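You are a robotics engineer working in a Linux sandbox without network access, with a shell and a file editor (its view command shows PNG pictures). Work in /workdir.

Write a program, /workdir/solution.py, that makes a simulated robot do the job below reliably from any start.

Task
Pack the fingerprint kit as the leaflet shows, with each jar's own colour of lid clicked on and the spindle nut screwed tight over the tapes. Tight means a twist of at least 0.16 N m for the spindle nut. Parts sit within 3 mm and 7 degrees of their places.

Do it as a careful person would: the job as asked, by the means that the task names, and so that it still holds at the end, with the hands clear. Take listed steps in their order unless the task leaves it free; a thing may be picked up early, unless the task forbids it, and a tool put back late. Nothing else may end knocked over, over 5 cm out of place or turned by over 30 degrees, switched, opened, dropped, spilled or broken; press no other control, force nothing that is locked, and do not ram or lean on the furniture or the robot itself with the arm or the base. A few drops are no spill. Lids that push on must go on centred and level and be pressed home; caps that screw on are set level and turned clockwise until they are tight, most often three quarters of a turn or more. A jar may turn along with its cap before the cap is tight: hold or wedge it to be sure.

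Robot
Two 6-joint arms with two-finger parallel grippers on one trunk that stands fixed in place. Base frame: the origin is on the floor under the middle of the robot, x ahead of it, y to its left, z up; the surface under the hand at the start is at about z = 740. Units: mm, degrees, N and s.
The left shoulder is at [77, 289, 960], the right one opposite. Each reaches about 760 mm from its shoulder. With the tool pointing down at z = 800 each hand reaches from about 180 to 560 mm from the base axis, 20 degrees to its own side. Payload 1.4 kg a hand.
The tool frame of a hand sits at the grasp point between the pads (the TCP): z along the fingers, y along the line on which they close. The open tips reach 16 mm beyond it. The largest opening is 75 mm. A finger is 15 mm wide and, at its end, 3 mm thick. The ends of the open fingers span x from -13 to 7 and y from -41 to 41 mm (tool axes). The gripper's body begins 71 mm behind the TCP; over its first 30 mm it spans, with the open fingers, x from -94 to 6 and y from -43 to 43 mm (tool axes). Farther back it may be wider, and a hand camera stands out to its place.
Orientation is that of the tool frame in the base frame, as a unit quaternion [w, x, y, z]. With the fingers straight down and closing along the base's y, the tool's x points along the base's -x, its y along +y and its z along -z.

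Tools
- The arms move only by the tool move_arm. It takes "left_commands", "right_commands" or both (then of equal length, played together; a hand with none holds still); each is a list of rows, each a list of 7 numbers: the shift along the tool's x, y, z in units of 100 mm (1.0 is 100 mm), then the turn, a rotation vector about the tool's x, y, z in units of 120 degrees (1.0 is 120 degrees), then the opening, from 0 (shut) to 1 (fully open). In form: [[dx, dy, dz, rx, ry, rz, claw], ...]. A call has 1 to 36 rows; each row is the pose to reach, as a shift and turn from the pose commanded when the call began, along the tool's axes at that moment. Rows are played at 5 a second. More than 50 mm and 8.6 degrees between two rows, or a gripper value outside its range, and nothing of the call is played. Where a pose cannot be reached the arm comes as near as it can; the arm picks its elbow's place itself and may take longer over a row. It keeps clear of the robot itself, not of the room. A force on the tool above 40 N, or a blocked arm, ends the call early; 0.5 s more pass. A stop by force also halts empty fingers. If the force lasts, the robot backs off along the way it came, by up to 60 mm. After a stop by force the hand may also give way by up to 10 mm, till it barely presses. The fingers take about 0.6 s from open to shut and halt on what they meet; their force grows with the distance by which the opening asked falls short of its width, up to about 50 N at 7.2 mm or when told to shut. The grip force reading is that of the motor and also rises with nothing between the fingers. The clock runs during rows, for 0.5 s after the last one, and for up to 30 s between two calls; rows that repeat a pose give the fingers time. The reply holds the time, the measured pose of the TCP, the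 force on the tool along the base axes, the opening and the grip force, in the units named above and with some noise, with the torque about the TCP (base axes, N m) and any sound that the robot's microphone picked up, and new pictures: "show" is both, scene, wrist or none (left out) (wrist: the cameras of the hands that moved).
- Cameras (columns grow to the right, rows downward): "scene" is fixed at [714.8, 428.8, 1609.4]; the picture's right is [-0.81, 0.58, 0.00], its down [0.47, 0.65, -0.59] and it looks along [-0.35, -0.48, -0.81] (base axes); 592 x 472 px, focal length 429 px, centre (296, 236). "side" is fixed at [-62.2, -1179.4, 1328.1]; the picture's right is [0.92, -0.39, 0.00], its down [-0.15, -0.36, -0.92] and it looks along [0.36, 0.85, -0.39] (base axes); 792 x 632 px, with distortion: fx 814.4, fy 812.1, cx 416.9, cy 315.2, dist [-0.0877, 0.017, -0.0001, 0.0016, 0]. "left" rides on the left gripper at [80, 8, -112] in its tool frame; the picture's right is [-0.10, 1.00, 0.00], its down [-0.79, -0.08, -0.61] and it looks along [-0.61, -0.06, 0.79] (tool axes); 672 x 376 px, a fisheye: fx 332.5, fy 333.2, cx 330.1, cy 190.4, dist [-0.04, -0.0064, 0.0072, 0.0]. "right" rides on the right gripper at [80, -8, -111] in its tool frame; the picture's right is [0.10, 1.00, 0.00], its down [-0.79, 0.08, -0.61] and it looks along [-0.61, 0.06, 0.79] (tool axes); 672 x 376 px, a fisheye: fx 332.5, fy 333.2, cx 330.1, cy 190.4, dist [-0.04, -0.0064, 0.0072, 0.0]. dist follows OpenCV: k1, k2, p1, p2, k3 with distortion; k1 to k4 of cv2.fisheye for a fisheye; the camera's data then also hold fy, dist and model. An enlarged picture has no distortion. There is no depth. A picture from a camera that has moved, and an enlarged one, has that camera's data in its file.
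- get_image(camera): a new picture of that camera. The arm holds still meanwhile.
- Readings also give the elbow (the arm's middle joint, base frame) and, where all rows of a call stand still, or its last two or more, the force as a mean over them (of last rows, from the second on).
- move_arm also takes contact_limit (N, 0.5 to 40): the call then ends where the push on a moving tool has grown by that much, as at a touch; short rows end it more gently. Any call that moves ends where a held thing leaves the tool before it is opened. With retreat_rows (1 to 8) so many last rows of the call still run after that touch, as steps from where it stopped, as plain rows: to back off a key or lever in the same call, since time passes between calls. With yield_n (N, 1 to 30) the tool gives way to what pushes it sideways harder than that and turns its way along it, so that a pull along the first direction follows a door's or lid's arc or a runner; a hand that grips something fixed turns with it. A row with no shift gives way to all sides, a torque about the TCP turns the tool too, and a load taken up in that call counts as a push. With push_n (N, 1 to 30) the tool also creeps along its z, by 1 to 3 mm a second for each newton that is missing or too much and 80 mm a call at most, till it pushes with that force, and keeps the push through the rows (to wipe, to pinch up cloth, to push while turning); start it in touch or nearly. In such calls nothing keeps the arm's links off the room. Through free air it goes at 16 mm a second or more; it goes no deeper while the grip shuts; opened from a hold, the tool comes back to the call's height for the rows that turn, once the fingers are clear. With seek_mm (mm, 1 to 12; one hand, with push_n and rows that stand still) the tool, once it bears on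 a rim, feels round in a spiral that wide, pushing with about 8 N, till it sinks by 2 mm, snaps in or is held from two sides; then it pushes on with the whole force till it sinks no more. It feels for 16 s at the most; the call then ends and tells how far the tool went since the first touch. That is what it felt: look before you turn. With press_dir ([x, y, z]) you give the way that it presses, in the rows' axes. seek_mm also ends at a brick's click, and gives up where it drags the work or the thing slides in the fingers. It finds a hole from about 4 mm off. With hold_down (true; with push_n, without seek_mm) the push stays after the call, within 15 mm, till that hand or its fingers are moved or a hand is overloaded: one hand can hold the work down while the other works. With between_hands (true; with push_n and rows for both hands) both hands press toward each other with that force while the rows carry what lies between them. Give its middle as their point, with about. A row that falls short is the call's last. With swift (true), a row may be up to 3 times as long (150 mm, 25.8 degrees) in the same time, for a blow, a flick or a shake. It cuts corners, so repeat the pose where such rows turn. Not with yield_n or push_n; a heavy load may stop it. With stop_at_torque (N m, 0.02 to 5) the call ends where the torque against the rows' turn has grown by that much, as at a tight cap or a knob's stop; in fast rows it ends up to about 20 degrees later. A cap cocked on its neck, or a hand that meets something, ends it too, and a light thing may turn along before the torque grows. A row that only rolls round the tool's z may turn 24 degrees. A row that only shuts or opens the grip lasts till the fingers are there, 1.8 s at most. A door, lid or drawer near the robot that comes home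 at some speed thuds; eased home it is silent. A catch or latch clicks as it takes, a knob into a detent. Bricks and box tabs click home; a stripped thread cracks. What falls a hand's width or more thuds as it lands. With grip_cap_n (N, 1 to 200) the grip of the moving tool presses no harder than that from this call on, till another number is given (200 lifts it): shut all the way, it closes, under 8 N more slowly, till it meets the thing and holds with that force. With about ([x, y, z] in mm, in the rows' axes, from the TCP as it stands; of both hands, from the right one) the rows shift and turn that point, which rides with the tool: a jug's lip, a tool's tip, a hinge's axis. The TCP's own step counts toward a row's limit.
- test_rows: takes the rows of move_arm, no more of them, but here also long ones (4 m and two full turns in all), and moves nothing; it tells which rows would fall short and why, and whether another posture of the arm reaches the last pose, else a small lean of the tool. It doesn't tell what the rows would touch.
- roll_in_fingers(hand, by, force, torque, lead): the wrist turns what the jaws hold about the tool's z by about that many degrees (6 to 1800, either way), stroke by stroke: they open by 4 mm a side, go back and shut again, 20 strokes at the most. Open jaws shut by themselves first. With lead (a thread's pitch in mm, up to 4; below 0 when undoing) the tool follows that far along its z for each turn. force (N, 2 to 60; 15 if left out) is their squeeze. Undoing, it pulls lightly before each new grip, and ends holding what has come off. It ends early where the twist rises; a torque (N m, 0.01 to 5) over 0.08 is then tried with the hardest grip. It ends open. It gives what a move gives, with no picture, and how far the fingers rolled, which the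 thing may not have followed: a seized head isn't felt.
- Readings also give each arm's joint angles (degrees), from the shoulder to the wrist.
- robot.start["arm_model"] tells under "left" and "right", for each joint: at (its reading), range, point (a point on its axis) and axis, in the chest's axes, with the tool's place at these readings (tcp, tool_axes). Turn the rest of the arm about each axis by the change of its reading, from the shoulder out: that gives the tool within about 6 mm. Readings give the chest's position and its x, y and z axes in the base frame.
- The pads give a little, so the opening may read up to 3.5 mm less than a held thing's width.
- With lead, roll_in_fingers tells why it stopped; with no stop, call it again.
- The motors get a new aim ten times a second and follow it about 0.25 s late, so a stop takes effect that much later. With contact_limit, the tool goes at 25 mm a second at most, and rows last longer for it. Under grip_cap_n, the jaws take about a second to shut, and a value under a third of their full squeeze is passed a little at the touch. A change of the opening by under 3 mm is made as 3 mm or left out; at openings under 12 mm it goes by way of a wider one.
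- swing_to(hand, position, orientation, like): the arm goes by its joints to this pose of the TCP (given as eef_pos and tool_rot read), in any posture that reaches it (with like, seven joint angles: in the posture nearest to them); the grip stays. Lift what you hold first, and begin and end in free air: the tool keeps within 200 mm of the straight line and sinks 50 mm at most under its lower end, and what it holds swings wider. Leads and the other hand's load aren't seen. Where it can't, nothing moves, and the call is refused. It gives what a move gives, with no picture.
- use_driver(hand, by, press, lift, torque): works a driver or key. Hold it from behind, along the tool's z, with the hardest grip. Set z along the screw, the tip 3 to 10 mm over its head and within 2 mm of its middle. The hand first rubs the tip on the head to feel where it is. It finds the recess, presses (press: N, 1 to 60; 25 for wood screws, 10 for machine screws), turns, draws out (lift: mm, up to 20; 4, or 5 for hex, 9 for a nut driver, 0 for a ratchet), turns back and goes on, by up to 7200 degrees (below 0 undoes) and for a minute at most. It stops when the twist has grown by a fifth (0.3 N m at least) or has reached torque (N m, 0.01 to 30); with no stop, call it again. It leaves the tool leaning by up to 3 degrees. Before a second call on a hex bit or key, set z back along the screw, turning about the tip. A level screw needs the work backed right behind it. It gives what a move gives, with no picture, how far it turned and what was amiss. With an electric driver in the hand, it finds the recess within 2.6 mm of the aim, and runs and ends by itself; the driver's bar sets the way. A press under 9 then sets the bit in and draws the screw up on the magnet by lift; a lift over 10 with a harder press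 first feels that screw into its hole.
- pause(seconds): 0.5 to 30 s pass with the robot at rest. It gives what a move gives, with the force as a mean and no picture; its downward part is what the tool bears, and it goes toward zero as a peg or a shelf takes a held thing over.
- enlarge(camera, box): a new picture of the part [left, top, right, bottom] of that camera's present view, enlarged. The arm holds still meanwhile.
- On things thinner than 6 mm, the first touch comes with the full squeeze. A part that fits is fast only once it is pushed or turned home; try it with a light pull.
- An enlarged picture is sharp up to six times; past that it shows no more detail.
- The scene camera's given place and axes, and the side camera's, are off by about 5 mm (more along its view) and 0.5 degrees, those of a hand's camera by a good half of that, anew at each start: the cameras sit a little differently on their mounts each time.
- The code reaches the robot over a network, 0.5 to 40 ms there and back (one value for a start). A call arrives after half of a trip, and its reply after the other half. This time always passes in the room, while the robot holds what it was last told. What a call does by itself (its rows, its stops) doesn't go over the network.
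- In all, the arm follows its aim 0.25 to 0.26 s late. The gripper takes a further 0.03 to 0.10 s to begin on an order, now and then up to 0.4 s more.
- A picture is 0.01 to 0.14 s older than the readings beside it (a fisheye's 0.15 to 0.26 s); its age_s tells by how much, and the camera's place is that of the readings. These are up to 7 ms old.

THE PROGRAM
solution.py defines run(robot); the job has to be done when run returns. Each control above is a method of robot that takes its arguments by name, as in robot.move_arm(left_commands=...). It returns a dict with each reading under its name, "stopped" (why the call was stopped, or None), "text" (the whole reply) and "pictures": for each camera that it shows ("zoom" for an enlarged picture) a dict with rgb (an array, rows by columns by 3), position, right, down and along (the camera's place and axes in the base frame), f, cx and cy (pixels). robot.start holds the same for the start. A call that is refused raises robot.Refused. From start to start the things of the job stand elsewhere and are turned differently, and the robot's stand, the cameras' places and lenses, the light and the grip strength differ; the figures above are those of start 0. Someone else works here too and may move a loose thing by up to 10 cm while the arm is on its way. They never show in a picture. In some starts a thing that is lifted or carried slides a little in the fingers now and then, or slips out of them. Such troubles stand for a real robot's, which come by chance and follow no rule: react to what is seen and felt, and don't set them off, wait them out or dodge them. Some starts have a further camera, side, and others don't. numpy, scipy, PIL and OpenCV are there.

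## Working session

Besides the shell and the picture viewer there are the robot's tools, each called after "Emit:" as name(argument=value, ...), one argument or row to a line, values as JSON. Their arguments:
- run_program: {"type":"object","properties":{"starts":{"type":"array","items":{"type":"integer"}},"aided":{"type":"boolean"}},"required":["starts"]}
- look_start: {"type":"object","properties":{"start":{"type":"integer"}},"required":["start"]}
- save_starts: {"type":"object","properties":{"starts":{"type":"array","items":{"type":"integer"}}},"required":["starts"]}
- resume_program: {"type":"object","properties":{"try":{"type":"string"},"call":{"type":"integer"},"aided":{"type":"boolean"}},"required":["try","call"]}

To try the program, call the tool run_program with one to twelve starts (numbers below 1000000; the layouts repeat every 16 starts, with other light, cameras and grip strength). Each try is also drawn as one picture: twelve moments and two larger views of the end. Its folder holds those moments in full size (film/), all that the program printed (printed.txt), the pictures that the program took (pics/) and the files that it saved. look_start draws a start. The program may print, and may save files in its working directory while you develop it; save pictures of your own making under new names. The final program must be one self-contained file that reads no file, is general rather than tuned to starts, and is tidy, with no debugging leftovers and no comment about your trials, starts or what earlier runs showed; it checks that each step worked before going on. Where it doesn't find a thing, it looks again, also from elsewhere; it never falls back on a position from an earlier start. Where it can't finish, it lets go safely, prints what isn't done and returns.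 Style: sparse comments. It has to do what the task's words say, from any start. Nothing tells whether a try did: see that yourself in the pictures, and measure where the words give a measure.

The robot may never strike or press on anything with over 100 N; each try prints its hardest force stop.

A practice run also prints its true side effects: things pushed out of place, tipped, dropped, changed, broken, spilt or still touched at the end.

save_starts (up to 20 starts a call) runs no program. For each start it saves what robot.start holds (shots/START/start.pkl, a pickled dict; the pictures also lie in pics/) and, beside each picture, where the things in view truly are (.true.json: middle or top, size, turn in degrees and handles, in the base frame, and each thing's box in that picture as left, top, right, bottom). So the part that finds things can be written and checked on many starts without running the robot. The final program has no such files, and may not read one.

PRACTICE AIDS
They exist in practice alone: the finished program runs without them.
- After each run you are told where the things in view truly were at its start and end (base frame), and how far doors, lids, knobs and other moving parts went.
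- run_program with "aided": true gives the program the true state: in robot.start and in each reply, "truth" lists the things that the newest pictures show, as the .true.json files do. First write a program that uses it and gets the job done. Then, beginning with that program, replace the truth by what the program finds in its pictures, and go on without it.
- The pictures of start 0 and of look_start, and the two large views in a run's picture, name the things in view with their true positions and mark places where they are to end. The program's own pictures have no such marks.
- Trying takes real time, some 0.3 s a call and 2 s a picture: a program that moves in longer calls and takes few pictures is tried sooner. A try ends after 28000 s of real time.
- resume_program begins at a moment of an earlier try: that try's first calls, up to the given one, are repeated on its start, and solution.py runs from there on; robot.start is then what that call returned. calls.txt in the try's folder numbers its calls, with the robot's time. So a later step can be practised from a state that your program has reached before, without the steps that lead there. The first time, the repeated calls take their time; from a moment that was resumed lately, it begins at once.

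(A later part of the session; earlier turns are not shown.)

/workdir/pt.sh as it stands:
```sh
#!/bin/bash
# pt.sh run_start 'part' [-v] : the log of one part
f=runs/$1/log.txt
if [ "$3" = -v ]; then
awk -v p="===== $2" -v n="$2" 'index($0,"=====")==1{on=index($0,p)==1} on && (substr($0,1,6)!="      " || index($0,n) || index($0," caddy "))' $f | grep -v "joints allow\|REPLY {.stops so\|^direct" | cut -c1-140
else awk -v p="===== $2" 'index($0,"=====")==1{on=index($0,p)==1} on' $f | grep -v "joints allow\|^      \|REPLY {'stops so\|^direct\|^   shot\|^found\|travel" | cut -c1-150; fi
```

```bash
cd /workdir && for s in 144 145 146 147 148 149 150 151; do echo "## $s"; awk '/^=====/{p=$2" "$3; n=0} /^plan/{for(i=1;i<=NF;i++) if($i=="pitch") pit=$(i+1); n=0} /entered|deeper|RIM|seated|FAILURE/{ if(p ~ /brush|torch|wand/ && n<7){print p, pit, $0; n++}}' runs/049_start$s/log.txt | cut -c1-120; done
```

```text
## 144
torch 109.38 -0.00   entered [ 0.22 -0.09 14.9 ] 18 force 1.20
torch 109.38 -0.00   deeper [ 0.59 -0.23 -0.33] force 8.10
torch 109.38 -0.00   seated True False [ 0.86  0.23 -0.38] 0.45 caddy [381.89 -33.31 774.08]
outer brush -0.00   entered [-0.39  0.09 13.75] 18 force 1.60
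outer brush -0.00   deeper [-1.11  1.74 -1.63] force 4.40
outer brush -0.00   seated True False [ 0.11 -1.93 -0.4 ] 3.69 caddy [381.98 -33.5  774.1 ]
inner brush -0.00   entered [ 0.12 -0.05 14.71] 18 force 2.00
inner brush -0.00   deeper [-1.65  3.74 -2.79] force 4.80
inner brush -0.00   seated True False [-0.04 -0.1   0.52] 0.22 caddy [381.99 -33.53 774.1 ]
wand 129.04 -0.00   entered [-0.25  0.14 14.39] 18 force 2.00
wand 129.04 -0.00   deeper [-0.37  1.08 -0.38] force 9.70
wand 129.04 -0.00   seated True False [-0.33  1.12  0.52] 0.32 caddy [382.   -33.56 774.1 ]
## 145
torch 174.89 -15.00   entered [-0.93  2.   18.97] 18 force 1.10
torch 174.89 -15.00   RIM
torch 174.89 -15.00   entered [1.41 0.77 6.61] 18 force 2.00
torch 174.89 -15.00   deeper [-0.69  3.29 -1.22] force 6.80
torch 174.89 -15.00   seated True False [-0.28  2.82 -0.02] 1.75 caddy [485.67  30.98 774.03]
outer brush 47.50   entered [ 0.81 -0.17  7.68] 18 force 2.30
outer brush 47.50   deeper [-6.23  4.73 -1.75] force 5.00
outer brush 47.50   seated True False [-8.4   6.14  0.62] 3.58 caddy [485.69  30.98 774.03]
outer brush 47.50 FAILURE outer brush it does not sit right 
outer brush 50.00   entered [-12.88  -4.72  19.58] 18 force 2.50
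outer brush 50.00   RIM
outer brush 50.00 FAILURE outer brush a pose is out of reach 
outer brush 50.00 FAILURE outer brush its place is out of reach 
outer brush 50.00 FAILURE outer brush its place is out of reach 
outer brush 50.00 FAILURE outer brush it is not where it was seen 
outer brush 50.00 FAILURE outer brush it is not to be seen 
outer brush 50.00 FAILURE outer brush it is not to be seen 
inner brush 40.00   entered [ 0.1  -0.07  7.97] 18 force 1.20
inner brush 40.00   deeper [-8.68  6.61 -1.07] force 5.00
inner brush 40.00   deeper [-12.49   9.51  -1.4 ] force 7.40
inner brush 40.00   RIM
inner brush 40.00   entered [ 0.77 -0.82  6.23] 18 force 2.30
inner brush 40.00   deeper [-8.22  5.72 -1.21] force 3.70
inner brush 40.00   deeper [-12.02   8.51  -1.72] force 5.40
wand 263.03 31.25   entered [-0.71  0.07  4.78] 18 force 2.40
wand 263.03 31.25   deeper [-1.12  0.51 -1.57] force 11.60
wand 263.03 31.25   seated True False [-0.8   0.32  0.35] 0.34 caddy [485.62  30.79 774.06]
## 146
torch 92.99 25.00   entered [ 1.13 -0.14 10.16] 18 force 2.20
torch 92.99 25.00   deeper [ 0.4   1.26 -0.28] force 6.00
torch 92.99 25.00   seated True False [ 0.22  1.08 -0.21] 0.73 caddy [480.47 -86.04 774.18]
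outer brush 25.00   entered [-0.18 -0.03  7.63] 18 force 2.60
outer brush 25.00   deeper [ 6.76 10.86 -1.52] force 6.70
outer brush 25.00   deeper [ 7.92 12.39 -2.03] force 9.00
outer brush 25.00   RIM
outer brush 25.00   entered [-0.35 -0.95  5.67] 18 force 2.90
outer brush 25.00   deeper [ 7.15 11.12 -1.16] force 5.90
outer brush 25.00   deeper [ 8.36 12.93 -1.4 ] force 7.60
outer brush -30.00   entered [-0.44  1.03  7.59] 18 force 1.90
outer brush -30.00   deeper [-4.82  6.68 -1.43] force 5.60
outer brush -30.00   deeper [-6.24  9.5  -2.02] force 7.40
outer brush -30.00   RIM
outer brush -30.00   entered [-0.64  0.33  5.26] 18 force 2.90
outer brush -30.00   deeper [-4.76  5.46 -1.63] force 6.60
outer brush -30.00   seated True False [-4.45  5.76 -1.82] 3.14 caddy [480.69 -86.19 774.19]
inner brush 30.00   entered [ 0.64 -0.34  5.6 ] 18 force 2.50
inner brush 30.00   deeper [ 5.52  7.44 -1.28] force 6.00
inner brush 30.00   deeper [ 7.98 10.54 -2.02] force 5.70
inner brush 30.00   RIM
inner brush 30.00   entered [-0.82 -0.14  6.8 ] 18 force 3.50
inner brush 30.00   deeper [ 4.24  8.57 -1.25] force 6.30
inner brush 30.00   deeper [ 6.57 11.49 -1.7 ] force 6.40
inner brush 30.00   entered [ 0.39 -1.27  4.99] 18 force 2.40
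inner brush 30.00   deeper [-6.42  9.39 -1.12] force 6.20
inner brush 30.00   deeper [-7.47 11.1  -1.69] force 8.30
inner brush 30.00   RIM
inner brush 30.00   entered [ 0.84 -0.52  3.87] 18 force 3.70
inner brush 30.00   deeper [-4.56  7.9  -1.27] force 5.90
inner brush 30.00   deeper [-6.86 11.04 -1.85] force 6.70
wand 172.19 36.25   entered [-0.47 -0.22 10.79] 18 force 1.20
wand 172.19 36.25   deeper [-0.27  4.13 -1.21] force 3.60
wand 172.19 36.25   seated True False [-0.47  3.87 -0.02] 2.39 caddy [480.55 -86.05 774.21]
## 147
torch 92.63 -5.00   entered [-0.39  0.95 13.72] 18 force 2.20
torch 92.63 -5.00   deeper [-0.2   1.24 -1.1 ] force 8.90
torch 92.63 -5.00   seated True False [ 0.54  1.51 -0.08] 0.71 caddy [364.21 -85.92 774.21]
outer brush 5.00   entered [ 0.46  1.09 15.63] 18 force 2.00
outer brush 5.00   deeper [1.66 2.72 1.25] force 2.20
outer brush 5.00   seated True False [ 1.5   2.49 -0.75] 0.82 caddy [364.3  -85.98 774.16]
inner brush 10.00   entered [-0.5  -0.45 14.27] 18 force 2.30
inner brush 10.00   deeper [ 0.81  1.98 -0.72] force 11.60
inner brush 10.00   seated True False [1.52 0.82 0.05] 3.06 caddy [364.35 -86.   774.15]
wand 112.25 -5.00   entered [-0.5  -0.1  10.25] 18 force 1.30
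wand 112.25 -5.00   deeper [-3.03  3.06 -0.82] force 9.10
wand 112.25 -5.00   seated True False [-2.82  2.62 -0.63] 2.22 caddy [364.39 -86.02 774.15]
## 148
torch 106.57 -5.00   entered [-0.06 -0.88 13.3 ] 18 force 1.90
torch 106.57 -5.00   deeper [-0.06 -0.64 -0.78] force 6.50
torch 106.57 -5.00   seated True False [ 0.2  -0.73 -0.12] 0.40 caddy [445.54 -40.49 774.22]
outer brush 41.25   entered [ 0.76  0.38 11.15] 18 force 1.60
outer brush 41.25   deeper [-9.61 -5.74 -1.41] force 5.50
outer brush 41.25   deeper [-12.81  -7.8   -1.84] force 6.00
outer brush 41.25   RIM
outer brush 41.25   entered [ 0.29 -0.32  6.91] 18 force 2.00
outer brush 41.25   deeper [-8.88 -6.   -1.19] force 4.50
outer brush 41.25   deeper [-12.24  -7.84  -1.7 ] force 5.90
inner brush 33.75   entered [0.82 0.15 5.32] 18 force 1.50
inner brush 33.75   deeper [-7.68 -4.98 -1.09] force 4.80
inner brush 33.75   deeper [-11.79  -7.5   -1.76] force 7.10
inner brush 33.75   RIM
inner brush 33.75   entered [0.92 0.78 7.08] 18 force 3.00
inner brush 33.75   deeper [-9.39 -4.94 -0.62] force 5.10
inner brush 33.75   deeper [-12.06  -6.97  -1.1 ] force 7.20
inner brush -0.00   entered [-0.35 -0.26 15.1 ] 18 force 3.50
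inner brush -0.00   deeper [-1.04  0.08 -1.4 ] force 7.80
inner brush -0.00   seated True False [ 0.24  0.3  -1.07] 0.25 caddy [445.44 -40.6  774.25]
wand 153.73 25.00   entered [-0.87  0.09 12.39] 18 force 1.40
wand 153.73 25.00   deeper [-1.44 -0.45 -0.83] force 5.70
wand 153.73 25.00   seated True False [-1.27 -0.83  0.01] 0.49 caddy [445.44 -40.6  774.25]
## 149
torch 110.49 25.00   entered [ 1.79 -2.32 20.25] 18 force 4.00
torch 110.49 25.00   RIM
torch 110.49 25.00   entered [-0.12  0.25  6.89] 18 force 1.80
torch 110.49 25.00   deeper [ 1.5  -2.57 -0.9 ] force 7.10
torch 110.49 25.00   seated True False [ 1.56 -2.06 -0.56] 1.09 caddy [553.84   3.41 774.1 ]
outer brush 48.75   entered [1.17 1.   5.6 ] 18 force 3.20
outer brush 48.75   deeper [-6.29 -7.42 -0.43] force 4.10
outer brush 48.75   deeper [-8.59 -9.77 -0.97] force 5.30
outer brush 48.75   RIM
outer brush 48.75   entered [1.24 0.85 7.09] 18 force 1.90
outer brush 48.75   deeper [-6.88 -7.81 -0.67] force 4.40
outer brush 48.75   deeper [ -9.27 -10.42  -1.1 ] force 6.30
inner brush 42.50   entered [0.51 0.05 6.32] 18 force 2.70
inner brush 42.50   deeper [-6.1  -8.31 -1.39] force 5.20
inner brush 42.50   deeper [ -8.97 -11.75  -1.81] force 6.20
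inner brush 42.50   RIM
inner brush 42.50   entered [1.51 0.82 6.8 ] 18 force 2.20
inner brush 42.50   deeper [-5.67 -7.19 -1.31] force 5.50
inner brush 42.50   deeper [-7.82 -9.9  -1.85] force 6.00
wand 158.68 42.50 FAILURE wand its place is out of reach 
wand 158.68 42.50 FAILURE wand its place is out of reach 
wand 158.68 42.50 FAILURE wand its place is out of reach 
## 150
torch 126.84 -5.00   entered [ 0.53 -0.09 12.83] 18 force 1.60
torch 126.84 -5.00   deeper [-0.72 -1.08 -0.61] force 6.60
torch 126.84 -5.00   seated True False [ 0.42 -0.72  0.22] 0.39 caddy [378.49 -20.3  774.09]
outer brush -5.00   entered [ 0.77  0.25 15.79] 18 force 1.80
outer brush -5.00   deeper [-1.48 -2.59 -0.62] force 6.80
outer brush -5.00   seated True False [ 1.6   1.15 -3.35] 0.88 caddy [378.74 -20.22 774.11]
inner brush -0.00   entered [ 0.78 -0.05 16.34] 18 force 1.40
inner brush -0.00   deeper [-2.69 -1.39 -1.51] force 7.00
inner brush -0.00   seated True False [-3.02 -1.82 -0.98] 1.86 caddy [378.69 -20.22 774.11]
wand 145.80 -5.00   entered [ 0.16  0.36 15.46] 18 force 1.20
wand 145.80 -5.00   deeper [-1.96  1.6   0.15] force 7.70
wand 145.80 -5.00   seated True False [-1.37  0.85 -0.46] 0.82 caddy [378.65 -20.25 774.11]
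## 151
torch 106.02 35.00 FAILURE torch it has slipped out of the fingers 
torch 106.02 38.75   entered [ 4.4  -6.68 19.79] 18 force 4.20
torch 106.02 38.75   RIM
torch 106.02 38.75   entered [-0.81  1.65  6.41] 18 force 2.10
torch 106.02 38.75   deeper [ 3.59 -6.73 -0.72] force 5.10
torch 106.02 38.75   seated True False [ 1.35 -1.49 -0.33] 0.67 caddy [377.21 -80.01 774.01]
outer brush 41.25   entered [-0.19 -0.26  7.7 ] 18 force 2.70
outer brush 41.25   deeper [-10.82  -4.41  -0.77] force 4.40
outer brush 41.25   deeper [-13.16  -5.48  -1.37] force 7.30
outer brush 41.25   RIM
outer brush 41.25   entered [1.4  1.14 3.78] 18 force 2.40
outer brush 41.25   deeper [-7.99 -3.44 -1.47] force 5.00
outer brush 41.25   deeper [-11.77  -4.76  -1.99] force 6.50
inner brush 33.75   entered [ 0.7  -0.35  4.46] 18 force 2.30
inner brush 33.75   deeper [-7.84 -3.97 -1.33] force 5.40
inner brush 33.75   deeper [-13.17  -6.11  -1.7 ] force 6.80
inner brush 33.75   RIM
inner brush 33.75   entered [0.65 0.65 5.81] 18 force 2.50
inner brush 33.75   deeper [-9.48 -3.82 -1.52] force 4.60
inner brush 33.75   deeper [-13.05  -5.01  -1.76] force 6.90
wand 269.17 33.75 FAILURE wand its place is out of reach 
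wand 269.17 33.75 FAILURE wand its place is out of reach 
wand 269.17 33.75 FAILURE wand its place is out of reach 
```

```bash
cd /workdir && ./pt.sh 049_start145 'black cards' -v | grep -v "caddy \(ok\|NO\)" | head -90
```

```text
===== black cards 85.52
plan black cards 14.24 right Grip(width=16, tips=42, heading=90) pitch 30.00 heading 3.67 site None q [-0.16 58.91 58.65 32.51 86.55 -0.63]
  travel right [ 631.06 -289.06  858.86] via 0.00 858.86 800.00 room 1.34
      right black cards ok share 0.91 n 48 of 53 sur 2.95 [ 0.52 -1.01  0.04 -0.16  0.02  0.18]
   shot 111 t 466.70
    lower [-0.98 -0.56 -1.04] dq [ 0.33  1.35  2.41 -3.59  0.    0.  ] err [-0.06  0.   -0.17 -0.07 -0.39 -0.24]
      right black cards ok share 0.87 n 77 of 89 sur 1.26 [-0.23 -0.    0.31 -0.    0.06 -0.01]
   shot 112 t 468.60
    lower [-0.15  0.26  0.61] dq [ 0.03  2.01  3.5  -5.65  0.    0.  ] err [-0.03  0.11 -0.11  0.04 -0.01  0.03]
  off [-0.18  0.3  -0.6   0.11 -0.03  0.42]
  gripped 15.60
      right black cards ok share 0.71 n 55 of 74 sur 3.81 [-0.82  2.75  1.45  0.43  1.12  1.03]
    DOUBT black cards right share 0.71 0.81 merit 12.83 17.08 [-1.12  9.01  5.52  9.66  1.73  1.23]
   shot 113 t 474.60
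  in hand [-1.12 10.1   5.03  9.96  1.73  1.22] 15.60
  bring 1 5.13 95.11 [ 39.89  39.94  95.84  19.44  55.12 -44.64]
  travel right [378.98  54.48 853.46] via 0.00 910.96 800.00 room 1.13
      right black cards ok share 0.57 n 41 of 72 sur 0.72 [ 0.06 -0.06 -0.05 -0.09 -0.02  0.05]
    DOUBT black cards right share 0.57 0.93 merit 12.22 21.03 [ 0.76 -6.28 -2.27 -5.69 -1.18 -0.65]
   shot 114 t 482.70
  align [ 0.47 -5.74 46.05] 5.43 +- [0.07 0.67 0.31 0.74 0.13 0.13] force [0.4 0.  2.8]
   shot 115 t 482.70
      side black cards ok share 0.80 n 43 of 54 sur 6.51 [ 0.05 -1.96 -0.78 -2.66 -0.6  -0.66]
   shot 116 t 482.70
  watched [ 0.46 -7.82 45.52] 8.15
    lower [-0.4  -0.68 -0.28] dq [ 2.74  2.75 -4.98  6.55  7.36 -2.63] err [ 0.03 -0.08  0.09 -0.19  0.05  0.01]
      right black cards ok share 0.62 n 45 of 73 sur 1.33 [-0.04  0.05 -0.14 -0.13  0.05  0.08]
    DOUBT black cards right share 0.62 0.85 merit 13.93 18.49 [-0.53  3.51  0.71 -0.44  0.74  1.  ]
   shot 117 t 485.60
  align [-0.71  4.7  35.13] 0.66 +- [0.06 0.68 0.32 0.89 0.1  0.12] force [-4.6 -3.1 -0.2]
   shot 118 t 485.60
      side black cards NO share 0.62 n 33 of 51 sur 6.32 [ 0.22 -2.74 -0.61 -0.6  -0.03 -0.07]
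   shot 119 t 485.60
  watched [-0.71  4.69 35.14] 0.66
    lower [1.98 0.53 1.05] dq [ 0.37  1.76 -0.53 -1.31  0.    1.53] err [-0.    0.05  0.12  0.15 -0.2   0.06]
    lower [-0.4  -0.54 -0.11] dq [-0.03  0.94  0.47 -1.44  0.    0.  ] err [ 0.03 -0.12  0.24 -0.35  0.01  0.05]
  entered [ 1.19  0.61 22.09] 18 force 4.50
  RIM
      right black cards ok share 0.81 n 63 of 78 sur 2.88 [ 0.22 -1.23 -0.42 -0.9  -0.19 -0.14]
   shot 120 t 495.70
  align [ 1.74  0.18 43.93] 1.18 +- [0.06 0.47 0.21 0.55 0.08 0.09] force [ 1.9  1.4 -3.7]
    lower [-0.83 -0.76 -0.19] dq [ 0.59  1.    0.47 -1.56  1.23  0.  ] err [-0.02 -0.01  0.   -0.21 -0.08 -0.01]
      right black cards ok share 0.65 n 50 of 77 sur 0.53 [ 0.01 -0.19 -0.06 -0.07 -0.03 -0.02]
    DOUBT black cards right share 0.65 0.79 merit 16.33 18.27 [-0.9   9.14 -7.7   8.24  1.05  0.78]
   shot 121 t 497.50
  align [-0.57  9.5  27.67] 8.38 +- [0.07 0.63 0.3  0.72 0.1  0.12] force [-0.9 -3.1  1.1]
   shot 122 t 497.50
      side black cards NO share 0.02 n 1 of 55 sur 1.20 [-0.   -0.09 -0.14  0.32  0.04  0.01]
   shot 123 t 497.50
  watched [-0.57  9.49 27.67] 8.37
    lower [-0.57 -0.91 -0.7 ] dq [-2.79 -2.64  7.51 -9.66 -7.57  1.03] err [ 0.07 -0.18  0.19 -0.33 -0.02  0.26]
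  entered [-0.84  0.38 11.81] 18 force 3.00
  deeper [ 0.93 -2.07 10.36] force 6.00
  deeper [ 0.61 -2.34  9.66] force 7.20
      right black cards ok share 0.52 n 23 of 70 sur 2.18 [ 0.34  0.56 -2.51 -0.25  0.43 -0.97]
   shot 124 t 511.40
  seated True False [ 0.77 -1.74  7.82] 1.47 caddy [485.65  31.   774.03]
FAILURE black cards it does not sit right 
   shot 125 t 522.40
   shot 126 t 522.40
   shot 127 t 522.40
   shot 128 t 522.40
   shot 129 t 522.40
   shot 130 t 522.40
   shot 131 t 522.40
   shot 132 t 528.20
      left black cards NO share 0.25 n 13 of 52 sur 3.19 [ 0.06 -1.5  -1.1   1.09  0.15 -0.23]
   shot 133 t 531.20
      left black cards NO share 0.23 n 5 of 22 sur 0.52 [-0.04 -0.26 -0.18  0.05  0.07  0.01]
   shot 134 t 534.30
      left black cards ok share 0.48 n 25 of 52 sur 2.92 [-0.13  1.35  0.9  -0.96 -0.11  0.26]
   shot 135 t 538.40
   shot 136 t 545.10
      left black cards ok share 0.45 n 24 of 52 sur 1.81 [ 0.05  0.41  0.31  0.44 -0.04 -0.02]
   shot 137 t 548.70
   shot 138 t 552.90
      left black cards NO share 0.30 n 16 of 53 sur 1.67 [ 0.09  0.46  0.2   0.62 -0.15  0.04]
   shot 139 t 557.10
      right black cards NO share 0.27 n 13 of 49 sur 1.31 [ 0.05  0.23  0.18  0.47 -0.05  0.01]
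   shot 140 t 564.30
      right black cards NO share 0.09 n 5 of 53 sur 0.61 [-0.02  0.12  0.    0.29  0.   -0.01]
   shot 141 t 567.10
      right black cards NO share 0.17 n 9 of 53 sur 1.19 [-0.    0.06  0.1  -0.12 -0.07 -0.01]
   shot 142 t 570.30
      right black cards NO share 0.33 n 15 of 45 sur 1.20 [ 0.06  0.11  0.09  0.   -0.05  0.1 ]
   shot 143 t 574.40
   shot 144 t 581.00
   shot 145 t 584.60
   shot 146 t 588.60
   shot 147 t 592.80
```

```bash
cd /workdir && cat mm.py | head -20; python3 mm.py 049 3 145:112 145:113 145:114 145:117 145:120 145:121 145:123 145:124
```

```text
import cv2,numpy as np,sys
# mm.py run cols start:shot ... : montage over several starts
run,cols=sys.argv[1],int(sys.argv[2]);ims=[]
for a in sys.argv[3:]:
    r,n=a.split(':');im=cv2.imread('runs/%s_start%s/s%03d.jpg'%(run,r,int(n)))
    if im is None: continue
    if im.shape[1]==1008: im=im[:470,180:830]
    else: im=cv2.resize(im,None,fx=470/im.shape[0],fy=470/im.shape[0],interpolation=cv2.INTER_AREA);im=np.pad(im,((0,0),(0,max(0,650-im.shape[1])),(0,0)))[:470,:650]
    im=im.copy();cv2.putText(im,a,(5,20),0,0.7,(0,255,255),2);ims.append(im)
while len(ims)%cols: ims.append(0*ims[0])
cv2.imwrite('v/m.png',np.vstack([np.hstack(ims[i:i+cols]) for i in range(0,len(ims),cols)]))
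```

View /workdir/v/m.png

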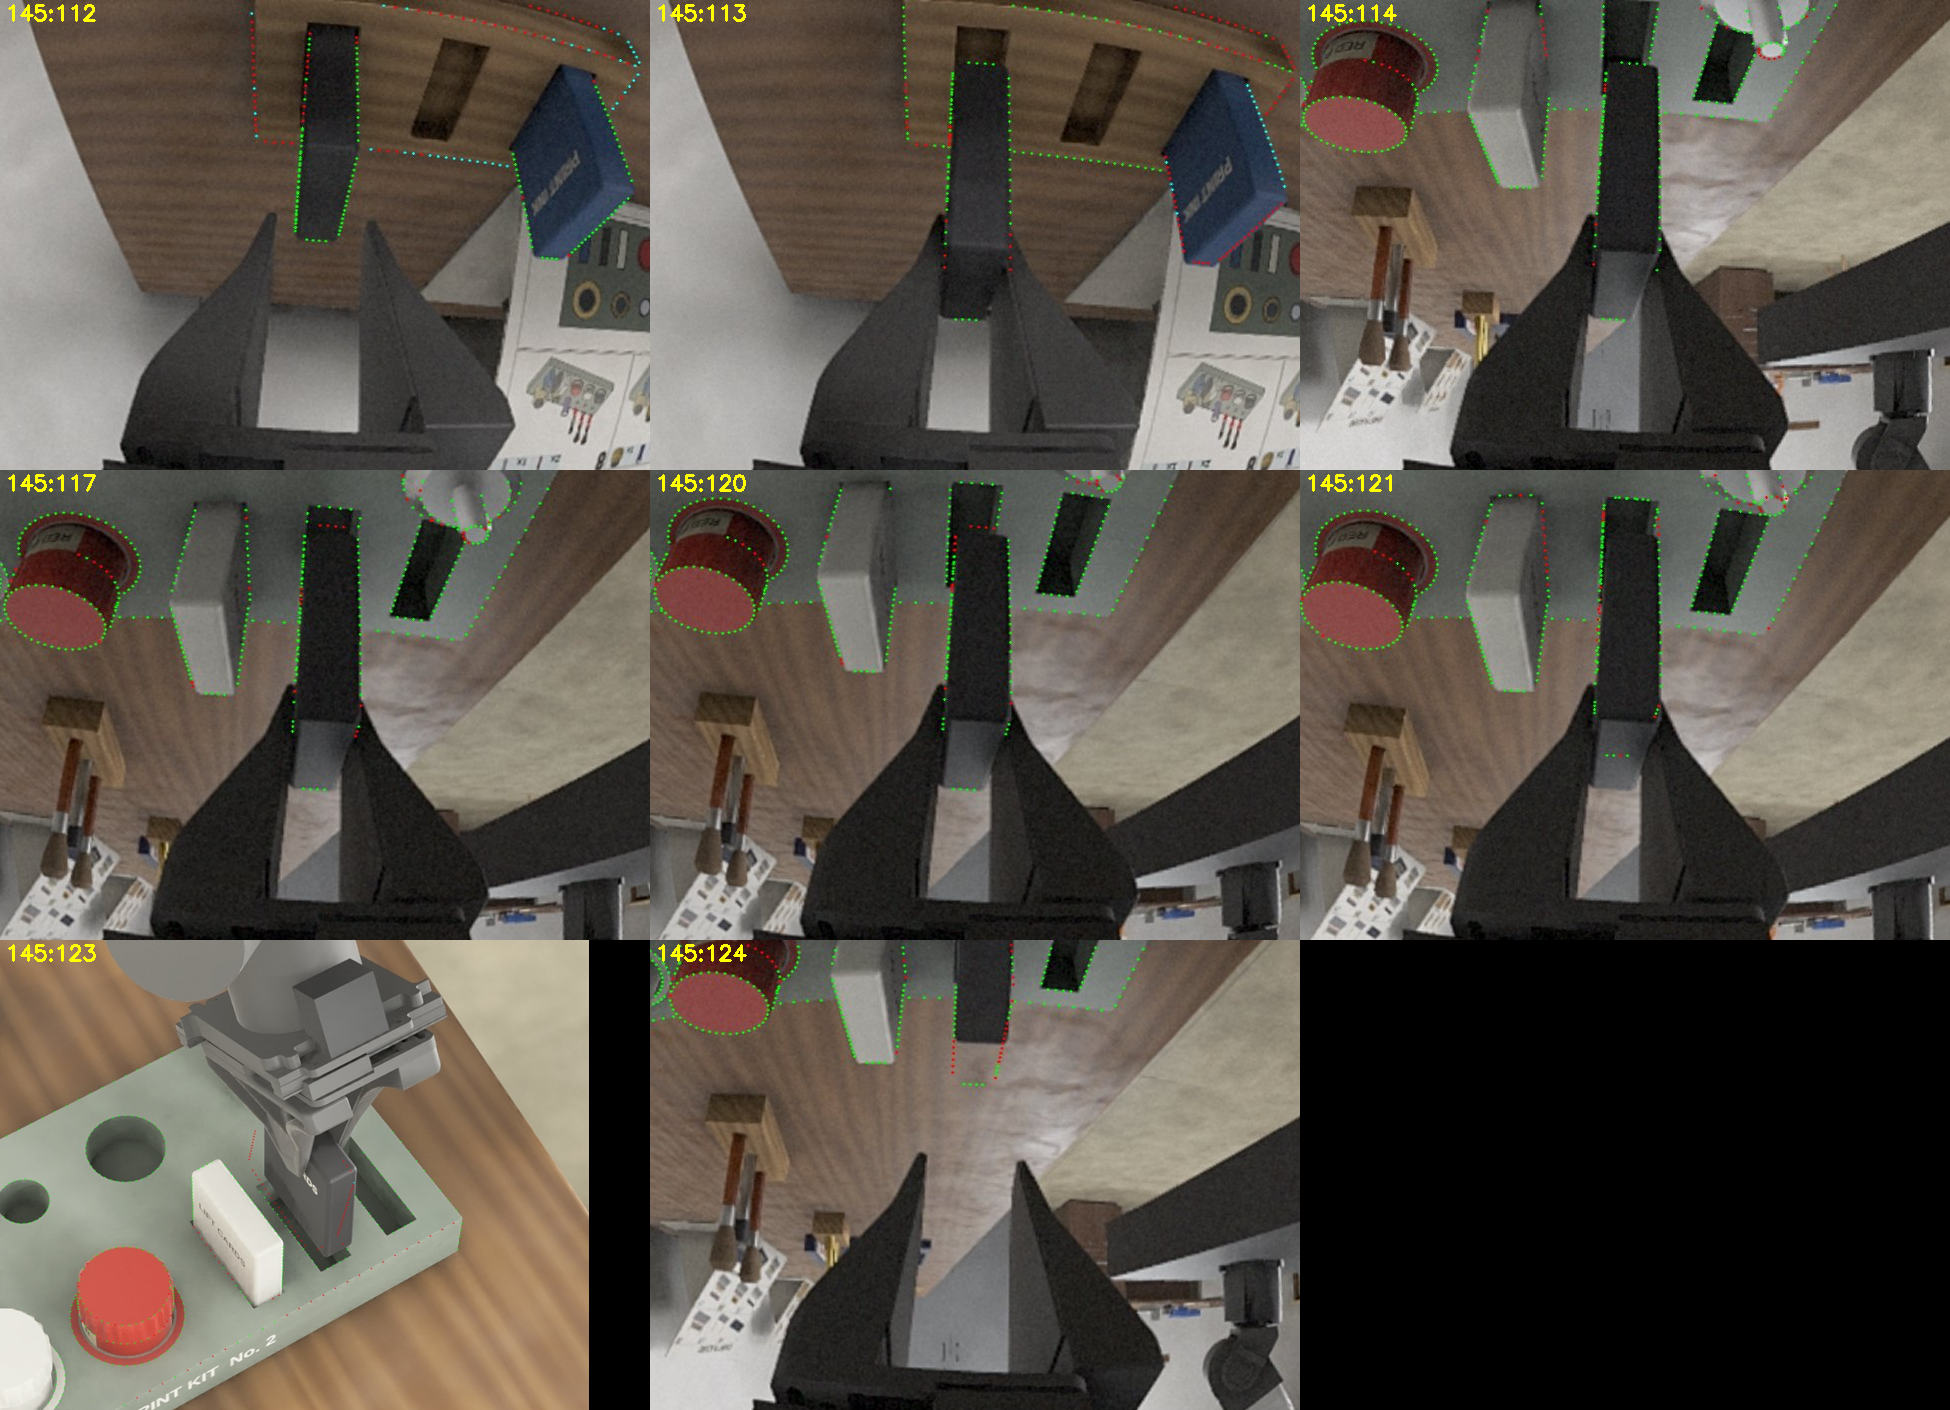

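```bash
cd /workdir
for p in 'black jar' torch loupe; do ./pt.sh 049_start151 "$p" -v | grep -v "caddy \(ok\|NO\)\|^found\|leaflet\|^gone" | awk '/^plan/{on=1} on{print} /FAILURE/{exit}' | cut -c1-200; done;  ./pt.sh 049_start144 "lower tape" -v | grep -v "caddy \(ok\|NO\)\|^found\|leaflet\|^gone" | awk '/^plan/{on=1} on{print} /FAILURE/{exit}' | cut -c1-200; grep -h "held thing left" runs/0[345]*/log.txt | cut -c1-260; grep -l "held thing left" runs/0[345]*/log.txt
```

```text
plan black jar 12.85 left Grip(width=42, tips=25, heading=None) pitch 41.25 heading -12.00 site None q [ 7.7  54.22 79.29  7.02 86.81 -0.32]
  travel left [623.52 221.73 831.57] via 0.00 881.57 800.00 room 1.15
      left black jar ok share 0.63 n 95 of 153 sur 2.28 [-0.17  1.69 -1.57  0.13  0.16  0.09]
   shot 35 t 114.10
    lower [-0.73 -0.16 -0.25] dq [-0.53  1.78  1.51 -3.61  0.    0.  ] err [-0.01  0.06 -0.1  -0.06  0.09  0.09]
      left black jar ok share 0.62 n 99 of 160 sur 3.15 [-0.35 -2.24  0.02 -0.05 -0.03 -0.22]
    DOUBT black jar left share 0.62 0.61 merit 9.98 10.51 [-0.25 -2.29 -0.05 -0.    0.01 -0.  ]
   shot 36 t 116.10
    lower [-0.84 -0.93 -1.07] dq [ 0.36  3.5   1.19 -4.81  0.    0.  ] err [-0.11 -0.04 -0.09  0.02 -0.1  -0.13]
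  off [ 1.15 -1.09  0.39 -0.03  0.14  0.38]
  gripped 40.60
    REPLY {'stopped': 'stopped in row 6 (left hand): the held thing left the tool; the commanded pose is now the measured one', 'stopped in 
FAILURE black jar it has slipped out of the fingers 
plan torch 6.38 right Grip(width=28.8, tips=64, heading=None) pitch 35.00 heading -24.00 site None q [-21.73  57.05  60.81  27.09  92.13   4
  travel right [ 605.96 -514.07  872.4 ] via 0.00 872.40 800.00 room 1.80
      right torch ok share 0.93 n 105 of 113 sur 1.71 [ 0.56  1.04 -0.05  0.04 -0.04  0.1 ]
   shot 157 t 899.00
    lower [-0.46 -0.24 -0.29] dq [ 0.47  0.76  3.01 -3.89  0.    0.  ] err [ 0.09 -0.12  0.24 -0.31  0.05 -0.12]
      right torch ok share 0.91 n 117 of 127 sur 1.99 [-0.04 -0.75 -0.   -0.09 -0.01 -0.05]
   shot 158 t 900.90
    lower [-0.89 -0.21  0.11] dq [-0.1   1.78  4.09 -6.09  0.    0.  ] err [ 0.21 -0.01  0.16 -0.4  -0.03  0.03]
  off [ 0.49 -0.53 -0.51  0.11  0.23 -0.01]
  gripped 28.20
    REPLY {'stopped': 'stopped in row 6 (right hand): the held thing left the tool; the commanded pose is now the measured one', 'stopped in
FAILURE torch it has slipped out of the fingers 
plan loupe 2.09 right Grip(width=35, tips=29, heading=None) pitch 10.00 heading -24.00 site None q [-29.85  45.24  86.38  39.06  89.8   -3.2
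  travel right [ 432.11 -509.22  830.66] via 0.00 830.66 800.00 room 1.76
      right loupe ok share 0.87 n 119 of 137 sur 0.93 [ 0.33  0.37  0.13  0.02 -0.04  0.03]
   shot 198 t 1071.00
    lower [ 2.46 -0.8   0.97] dq [ 0.34  1.76  2.06 -4.    0.    0.  ] err [-0.16  0.42 -0.53  1.04 -0.15  0.04]
      right loupe ok share 0.89 n 122 of 137 sur 2.53 [-0.22 -0.73  0.09 -0.11  0.02 -0.03]
   shot 199 t 1072.90
    lower [ 2.46 -1.34  0.53] dq [-0.41  2.87  1.34 -3.3   0.    0.  ] err [-0.02  0.36 -0.55  1.17  0.04  0.21]
    lower [ 1.73 -1.31 -0.14] dq [-0.04  1.03  0.34 -1.49  0.    0.  ] err [ 0.16 -0.33  0.61 -0.11  0.13  0.07]
    lower [ 2.03 -1.21  0.75] dq [-0.02  1.02  0.4  -1.67  0.    0.  ] err [ 0.09  0.15 -0.08  0.55  0.06  0.04]
    lower [ 2.31 -1.52  0.96] dq [ 0.03  1.11  0.53 -1.65  0.    0.  ] err [ 0.05  0.06  0.13  0.39 -0.03  0.02]
    lower [ 1.59 -1.05 -0.09] dq [-0.18  1.07  0.23 -1.25  0.    0.  ] err [ 0.15 -0.13  0.23  0.2   0.1   0.04]
  off [-1.78 -0.28  0.42  0.19 -0.27 -0.53]
  gripped 35.80
      right loupe ok share 0.88 n 110 of 125 sur 0.98 [ 0.18  0.07  0.68  0.15 -0.13 -0.  ]
   shot 200 t 1092.00
  in hand [-1.3   0.72  1.91  0.29  0.19 -0.48] 35.80
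  bring 1 1.31 91.54 [ 45.96  33.01 104.35  35.35  82.63 -42.61]
  travel right [329.02 -33.72 843.74] via 0.00 914.58 800.00 room 1.13
    REPLY {'stopped': 'stopped in row 5 (right hand): the held thing left the tool; the commanded pose is now the measured one', 'heard': 't
FAILURE loupe the arm was stopped on its way 
plan lower tape 7.89 right Grip(width=54, tips=5, heading=None) pitch 25.00 heading -84.00 site None q [  6.09   8.09 153.68  14.17 114.57  
  travel right [ 269.51 -306.44  810.76] via 0.00 810.76 440.00 room 1.30
      right lower tape ok share 0.88 n 133 of 152 sur 2.34 [ 1.24 -0.95  0.57 -0.15 -0.22 -0.04]
   shot 91 t 445.20
    lower [ 0.66 -0.81 -0.18] dq [-0.48  4.59  2.13 -6.77  0.    0.  ] err [-0.05  0.01 -0.16  0.22 -0.23 -0.2 ]
      right lower tape ok share 0.86 n 130 of 152 sur 1.40 [-0.04 -0.16  0.3  -0.05 -0.01  0.  ]
   shot 92 t 447.10
    lower [0.38 0.33 0.63] dq [ 0.46  7.6   2.3  -9.62  0.    0.  ] err [-0.16  0.15  0.02 -0.16 -0.03 -0.23]
  off [-0.01  0.4  -0.7  -0.08  0.03  0.63]
  gripped 53.00
    REPLY {'stopped': 'stopped in row 6 (right hand): the held thing left the tool; the commanded pose is now the measured one', 'stopped in
      right lower tape NO share 0.19 n 18 of 96 sur 1.28 [-0.13  0.35 -0.59 -0.62 -0.08  0.  ]
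   shot 93 t 453.00
  in hand [ 0.01 -0.11 -0.64  0.    0.    0.51] 19.40
  bring 1 5.15 34.87 [36.64 51.94 71.79 26.56 89.59  0.24]
  travel right [498.64  16.65 884.59] via 0.00 818.56 440.00 room 1.14
FAILURE lower tape it has slipped out of the fingers 
    REPLY {'stopped': 'stopped in row 3 (right hand): the held thing left the tool; the commanded pose is now the measured one', 'stopped in row 3 (right hand)': 'the held thing left the tool; the commanded pose is now the measured one'} ['stopped in row 3 (ri
    REPLY {'stopped': 'stopped in row 6 (right hand): the held thing left the tool; the commanded pose is now the measured one', 'stopped in row 6 (right hand)': 'the held thing left the tool; the commanded pose is now the measured one'} ['stopped in row 6 (ri
    REPLY {'stopped': 'stopped in row 6 (right hand): the held thing left the tool; the commanded pose is now the measured one', 'stopped in row 6 (right hand)': 'the held thing left the tool; the commanded pose is now the measured one'} ['stopped in row 6 (ri
    REPLY {'stopped': 'stopped in row 6 (left hand): the held thing left the tool; the commanded pose is now the measured one', 'stopped in row 6 (left hand)': 'the held thing left the tool; the commanded pose is now the measured one'} ['stopped in row 6 (left
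    REPLY {'stopped': 'stopped in row 6 (right hand): the held thing left the tool; the commanded pose is now the measured one', 'stopped in row 6 (right hand)': 'the held thing left the tool; the commanded pose is now the measured one'} ['stopped in row 6 (ri
    REPLY {'stopped': 'stopped in row 5 (right hand): the held thing left the tool; the commanded pose is now the measured one', 'heard': 'thud', 'stopped in row 5 (right hand)': 'the held thing left the tool; the commanded pose is now the measured one'} ['hea
runs/030_start0/log.txt
runs/043_start142/log.txt
runs/049_start144/log.txt
runs/049_start151/log.txt
```

```bash
cd /workdir && ./pt.sh 049_start145 'black cards' | sed -n '/does not sit/,$p' | cut -c1-170; echo; ./pt.sh 049_start150 'black lid' | cut -c1-150 | head -70
```

```text
FAILURE black cards it does not sit right 
gone []
plan black cards 0.85 left Grip(width=56, tips=44, heading=0) pitch -0.00 heading 5.51 site None q [34.81 41.3  84.63 52.32 89.91 41.38]
  colour 0.61 share 0.25 57
FAILURE black cards it is not where it was seen 
gone ['black cards']
plan black cards 4.55 right Grip(width=56, tips=44, heading=0) pitch 25.00 heading -0.46 site None q [ 49.46  42.41  86.11  34.54 107.73  49.52]
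  colour 0.37 share 0.20 49
FAILURE black cards it is not where it was seen 
gone ['black cards']
plan black cards 9.29 left Grip(width=56, tips=44, heading=0) pitch 30.00 heading 9.50 site None q [ 44.35  26.32 113.74  17.74 112.42  51.11]
  colour 0.47 share 0.31 49
FAILURE black cards it is not where it was seen 
gone ['black cards']
plan black cards 9.46 left Grip(width=16, tips=42, heading=90) pitch 5.00 heading -82.50 site None q [ 41.95  39.2   91.02  42.72  84.98 -39.46]
    DOUBT black cards left share 0.58 0.74 merit 14.03 15.70 [-2.04  3.32 -0.26 -0.12  2.55 -3.43]
    lower [-0.42  0.85 -1.65] dq [-1.46  2.61  0.53 -1.24 -2.18 -4.38] err [ 0.02 -0.13 -0.2   0.13 -0.   -0.02]
    DOUBT black cards left share 0.44 0.59 merit 4.60 8.86 [-1.45 -2.53  0.1  -0.43  0.07 -3.25]
    lower [ 0.95 -0.75  0.2 ] dq [ 0.81  2.43  3.35 -5.98 -0.67 -2.89] err [ 0.02  0.15 -0.19  0.47 -0.03 -0.18]
  off [-0.73  0.86 -0.16 -0.35 -0.27 -0.18]
  gripped 16.40
    DOUBT caddy left share 0.88 0.87 merit 16.27 22.42 [ 0.93  1.89  0.33  0.04  0.07 -0.33]
  in hand [ 0.2  -1.01  0.96 -0.44 -0.    0.3 ] 15.60
  bring 1 0.72 -84.13 [ 41.17  37.22  93.56  42.48  85.22 -41.97]
  align [ 3.32  1.46 48.96] 0.35 +- [0.08 0.2  0.24 0.43 0.08 0.15] force [-5.8  3.9 -1.2]
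    lower [ 1.21 -0.93  0.01] dq [-0.48  1.27  1.35 -2.77  0.    0.  ] err [ 0.   -0.02  0.04  0.24  0.02  0.16]
  align [-0.93  1.23 35.02] 0.31 +- [0.07 0.19 0.22 0.42 0.07 0.12] force [-0.9  0.4  1.2]
    lower [ 0.97 -0.69  0.15] dq [ 0.01  0.65  1.4  -1.9   0.    0.  ] err [-0.07  0.01  0.04  0.2  -0.06 -0.04]
  entered [ 0.07 -0.46 13.36] 18 force 1.70
  deeper [-1.55  0.98 -2.22] force 4.20
  seated True False [-0.51  2.11  1.17] 0.92 caddy [485.63  31.06 774.02]

===== black lid 68.95
plan black lid 11.64 left Grip(width=44.8, tips=2.5, heading=None) pitch -30.00 heading 36.00 site None q [-17.87  36.87 130.98  40.35  79.66  17.74]
    lower [-2.49 -0.41 -0.4 ] dq [-0.04  3.95  0.09 -4.5   0.    0.  ] err [-0.06 -0.02 -0.43  0.2   0.07  0.04]
    lower [-0.83  0.57  1.35] dq [-0.09  4.82 -0.49 -4.52  0.    0.  ] err [ 0.04  0.11  0.09 -0.48 -0.06  0.  ]
  off [ 0.94  0.86 -1.   -0.46  0.15  0.47]
  gripped 43.20
    DOUBT black lid left share 0.62 0.65 merit 13.33 17.10 [-1.75  0.28  2.12 -2.83  7.33  0.09]
  in hand [-1.45  0.47  1.7  -2.66  7.01  0.49] 42.80
  bring 1 0.73 -56.57 [ 40.41  54.14  74.25  73.46  92.72 -14.29]
    DOUBT black lid left share 0.43 0.56 merit 0.44 7.53 [ 0.89 -0.09  0.98  1.18 -2.13  0.06]
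  align [ 2.82 -1.47 35.81] 2.37 +- [0.1  0.18 0.32 0.83 0.49 1.52] force [-6.2  4.2  0.9]
    lower [-0.16  0.31  0.24] dq [ 0.04  3.37 -1.91  1.03  0.91  0.  ] err [-0.1   0.13 -0.2   0.2  -0.04  0.22]
    DOUBT black lid left share 0.52 0.68 merit 5.95 10.48 [-1.07 -0.23  0.45  0.61 -1.11  0.01]
  align [-1.72 -0.61 23.64] 1.22 +- [0.13 0.24 0.27 1.09 0.58 1.6 ] force [-6.5  4.   0.4]
    lower [-0.08  0.81  0.76] dq [ 0.23  2.71 -1.95  0.44  0.    0.76] err [ 0.03  0.23 -0.29  0.07 -0.15  0.15]
  entered [-3.87 -1.25 11.21] 6 force 7.20
  RIM
  align [-0.18  1.02 34.37] 0.32 +- [0.09 0.18 0.24 0.82 0.36 1.6 ] force [ 5.8 -4.9 -1.7]
    lower [-0.41  0.63  0.36] dq [ 0.12  1.38  0.6  -1.72  0.    0.  ] err [ 0.02  0.03 -0.1  -0.11  0.05 -0.04]
    DOUBT caddy left share 0.95 0.95 merit 10.70 27.80 [-0.85 -1.88 -1.42 -0.21  0.36 -0.05]
    DOUBT black lid left share 0.60 0.67 merit 13.37 13.94 [-0.16 -0.25  0.4  -0.2   0.04 -0.01]
  align [-0.27  1.16 24.13] 0.18 +- [0.15 0.2  0.29 0.85 0.44 1.68] force [-2.9  2.9  1.5]
    lower [-0.67  2.32  1.96] dq [ 0.17  0.93  0.92 -1.8   0.    0.  ] err [ 0.15  0.13 -0.08 -0.5  -0.11 -0.  ]
    lower [-2.21  3.08  2.63] dq [ 0.05  0.95  0.58 -1.39  0.    0.  ] err [-0.06  0.2  -0.32 -0.73 -0.31  0.02]
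    lower [-1.1   2.43  3.  ] dq [-0.38  1.02  0.41 -1.29  0.    0.  ] err [ 0.13  0.42 -0.35 -0.47  0.03  0.02]
    lower [-0.82  1.43  2.81] dq [-0.35  1.04  0.53 -1.59  0.    0.  ] err [ 0.06 -0.11  0.47 -1.03  0.04 -0.01]
    lower [-1.2   1.59  2.81] dq [-0.21  0.58  0.86 -1.83  0.    0.  ] err [ 0.02  0.05  0.18 -0.85 -0.07  0.03]
  entered [-1.89 -0.99 15.85] 6 force 6.60
  RIM
    DOUBT black lid left share 0.59 0.68 merit 12.42 14.04 [0.03 0.4  1.91 0.11 0.02 0.  ]
  align [-0.1   0.59 35.89] 0.17 +- [0.12 0.25 0.28 1.15 0.44 2.09] force [ 5.6 -5.7 -2.2]
    lower [ 0.17 -0.17 -0.98] dq [-0.19  1.23  1.04 -2.41  0.    0.  ] err [ 0.09 -0.2   0.11  0.05  0.17  0.03]
    DOUBT caddy left share 0.95 0.95 merit 23.54 27.79 [-0.89 -1.26 -1.33 -0.24  0.22 -0.11]
    DOUBT black lid left share 0.60 0.64 merit 9.32 12.34 [-0.43 -0.49 -1.16 -1.    0.45 -0.02]
  align [-0.28  1.8  21.26] 0.85 +- [0.14 0.21 0.28 0.91 0.45 2.15] force [-1.   0.1  2.1]
    lower [-1.86  1.76  2.58] dq [ 0.29 -0.44  2.07 -2.55  0.    0.  ] err [ 0.01  0.04  0.09 -0.83 -0.1  -0.05]
    lower [-2.56  3.06  3.25] dq [-0.35  0.93  0.71 -1.59  0.    0.  ] err [-0.01  0.03  0.03 -1.15 -0.28 -0.01]
    lower [-1.03  0.67 -0.58] dq [-0.16  0.92  0.73 -1.79  0.    0.  ] err [ 0.13  0.21 -0.56  0.35  0.05  0.02]
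  entered [-4.78 -1.67  6.4 ] 6 force 7.00
  RIM
    DOUBT black lid left share 0.56 0.63 merit 10.67 10.85 [ 0.29  0.07  0.99  0.03 -0.1   0.  ]
  align [-0.31  0.15 35.18] 0.19 +- [0.12 0.19 0.29 0.84 0.4  2.16] force [ 0.8 -0.6 -2.7]
    lower [ 1.04 -0.54 -1.14] dq [-0.39  0.81  1.67 -2.65  0.    0.  ] err [ 0.05 -0.04 -0.01  0.37  0.03 -0.06]
    DOUBT black lid left share 0.60 0.69 merit 11.40 17.25 [-0.25 -0.13 -1.47 -0.81  0.81 -0.01]
  align [-0.36  0.89 20.11] 0.69 +- [0.09 0.14 0.28 0.62 0.4  2.17] force [-1.3 -0.6  1.7]
    lower [-0.64  1.01  1.9 ] dq [ 0.28 -0.64  2.24 -2.42  0.    0.  ] err [-0.04 -0.09  0.34 -0.71 -0.12  0.02]
    lower [-1.39  1.42  0.81] dq [ 0.03  0.58  1.22 -2.    0.    0.  ] err [-0.06 -0.02 -0.09 -0.39 -0.06 -0.03]
    lower [-0.29  0.   -2.7 ] dq [ 0.31  0.85  0.62 -1.38  0.    0.  ] err [-0.02 -0.16 -0.32  0.54  0.17 -0.01]
  entered [-4.19 -2.71  6.45] 6 force 7.40
  RIM
    DOUBT black lid left share 0.56 0.58 merit 6.19 6.48 [-0.58  0.14  1.72 -0.01 -0.48  0.02]
  align [-0.79  0.2  35.86] 0.60 +- [0.11 0.17 0.31 0.75 0.43 2.23] force [ 0.6 -0.5 -2.6]
    lower [ 0.81 -0.58 -1.19] dq [ 0.53  1.48  0.85 -2.03  0.    0.92] err [ 0.06  0.03 -0.12  0.44  0.04  0.21]
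    DOUBT black lid left share 0.51 0.73 merit 7.81 18.40 [ 0.46 -0.15 -1.16 -0.35  0.96 -0.01]
  align [ 0.99 -0.47 20.14] 0.53 +- [0.09 0.14 0.29 0.61 0.38 2.24] force [0.5 1.1 2.2]
    lower [-1.72  1.33  3.72] dq [-0.09 -0.4   1.9  -2.16  0.    0.  ] err [ 0.12  0.16  0.22 -1.    0.04 -0.02]
    lower [-2.12  3.04  3.23] dq [ 0.35  0.8   1.02 -1.63  0.    0.  ] err [ 0.02 -0.12  0.3  -1.33 -0.26 -0.16]
    lower [-1.24  2.41  3.54] dq [-0.47  0.81  0.66 -0.84  0.    0.  ] err [ 0.01  0.27 -0.04 -0.83 -0.36  0.  ]
    lower [-3.03  2.99  3.1 ] dq [-0.45  0.86  0.84 -1.66  0.    0.  ] err [ 0.08  0.08 -0.04 -1.14  0.13 -0.  ]
    lower [-2.73  3.31  3.15] dq [-0.23  0.72  0.83 -1.76  0.    0.  ] err [ 0.04 -0.11  0.18 -1.35 -0.37 -0.06]
FAILURE black lid the hand does not get to its place 
  bring 1 1.51 -2.48 [27.17 53.23 77.5  70.54 77.7  24.3 ]
    DOUBT black lid left share 0.54 0.54 merit 3.10 3.90 [-0.81 -0.91  2.23 -3.39  5.27 -0.04]
  align [-2.44  1.9  37.1 ] 5.95 +- [0.14 0.14 0.29 0.59 0.46 2.27] force [-6.4  3.5  1.2]
    lower [ 0.38  0.65 -1.05] dq [  1.29  -4.84   8.81 -10.14   1.88   1.89] err [ 0.12  0.04 -0.24  0.4  -0.05  0.1 ]
  align [-0.57  0.6  22.07] 0.28 +- [0.12 0.12 0.27 0.5  0.42 2.26] force [ 6.8 -1.9 -1. ]
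    lower [-2.87  1.36  5.01] dq [ 0.15  0.76  1.07 -1.97  0.    0.  ] err [ 0.19  0.3   0.24 -1.43  0.34 -0.13]
    lower [-0.66  0.02  5.21] dq [ 0.14  0.84  1.03 -1.03  0.    0.  ] err [ 0.09  0.54  0.24 -0.91  0.18 -0.24]
    lower [-2.63  0.71  4.29] dq [ 0.37  0.92  0.81 -1.69  0.    0.  ] err [ 0.02  0.06  0.5  -1.67  0.29 -0.07]
    lower [-3.16  0.78  4.39] dq [ 0.41  0.76  0.76 -1.23  0.    0.  ] err [ 0.16  0.32  0.07 -1.18  0.49  0.01]
```

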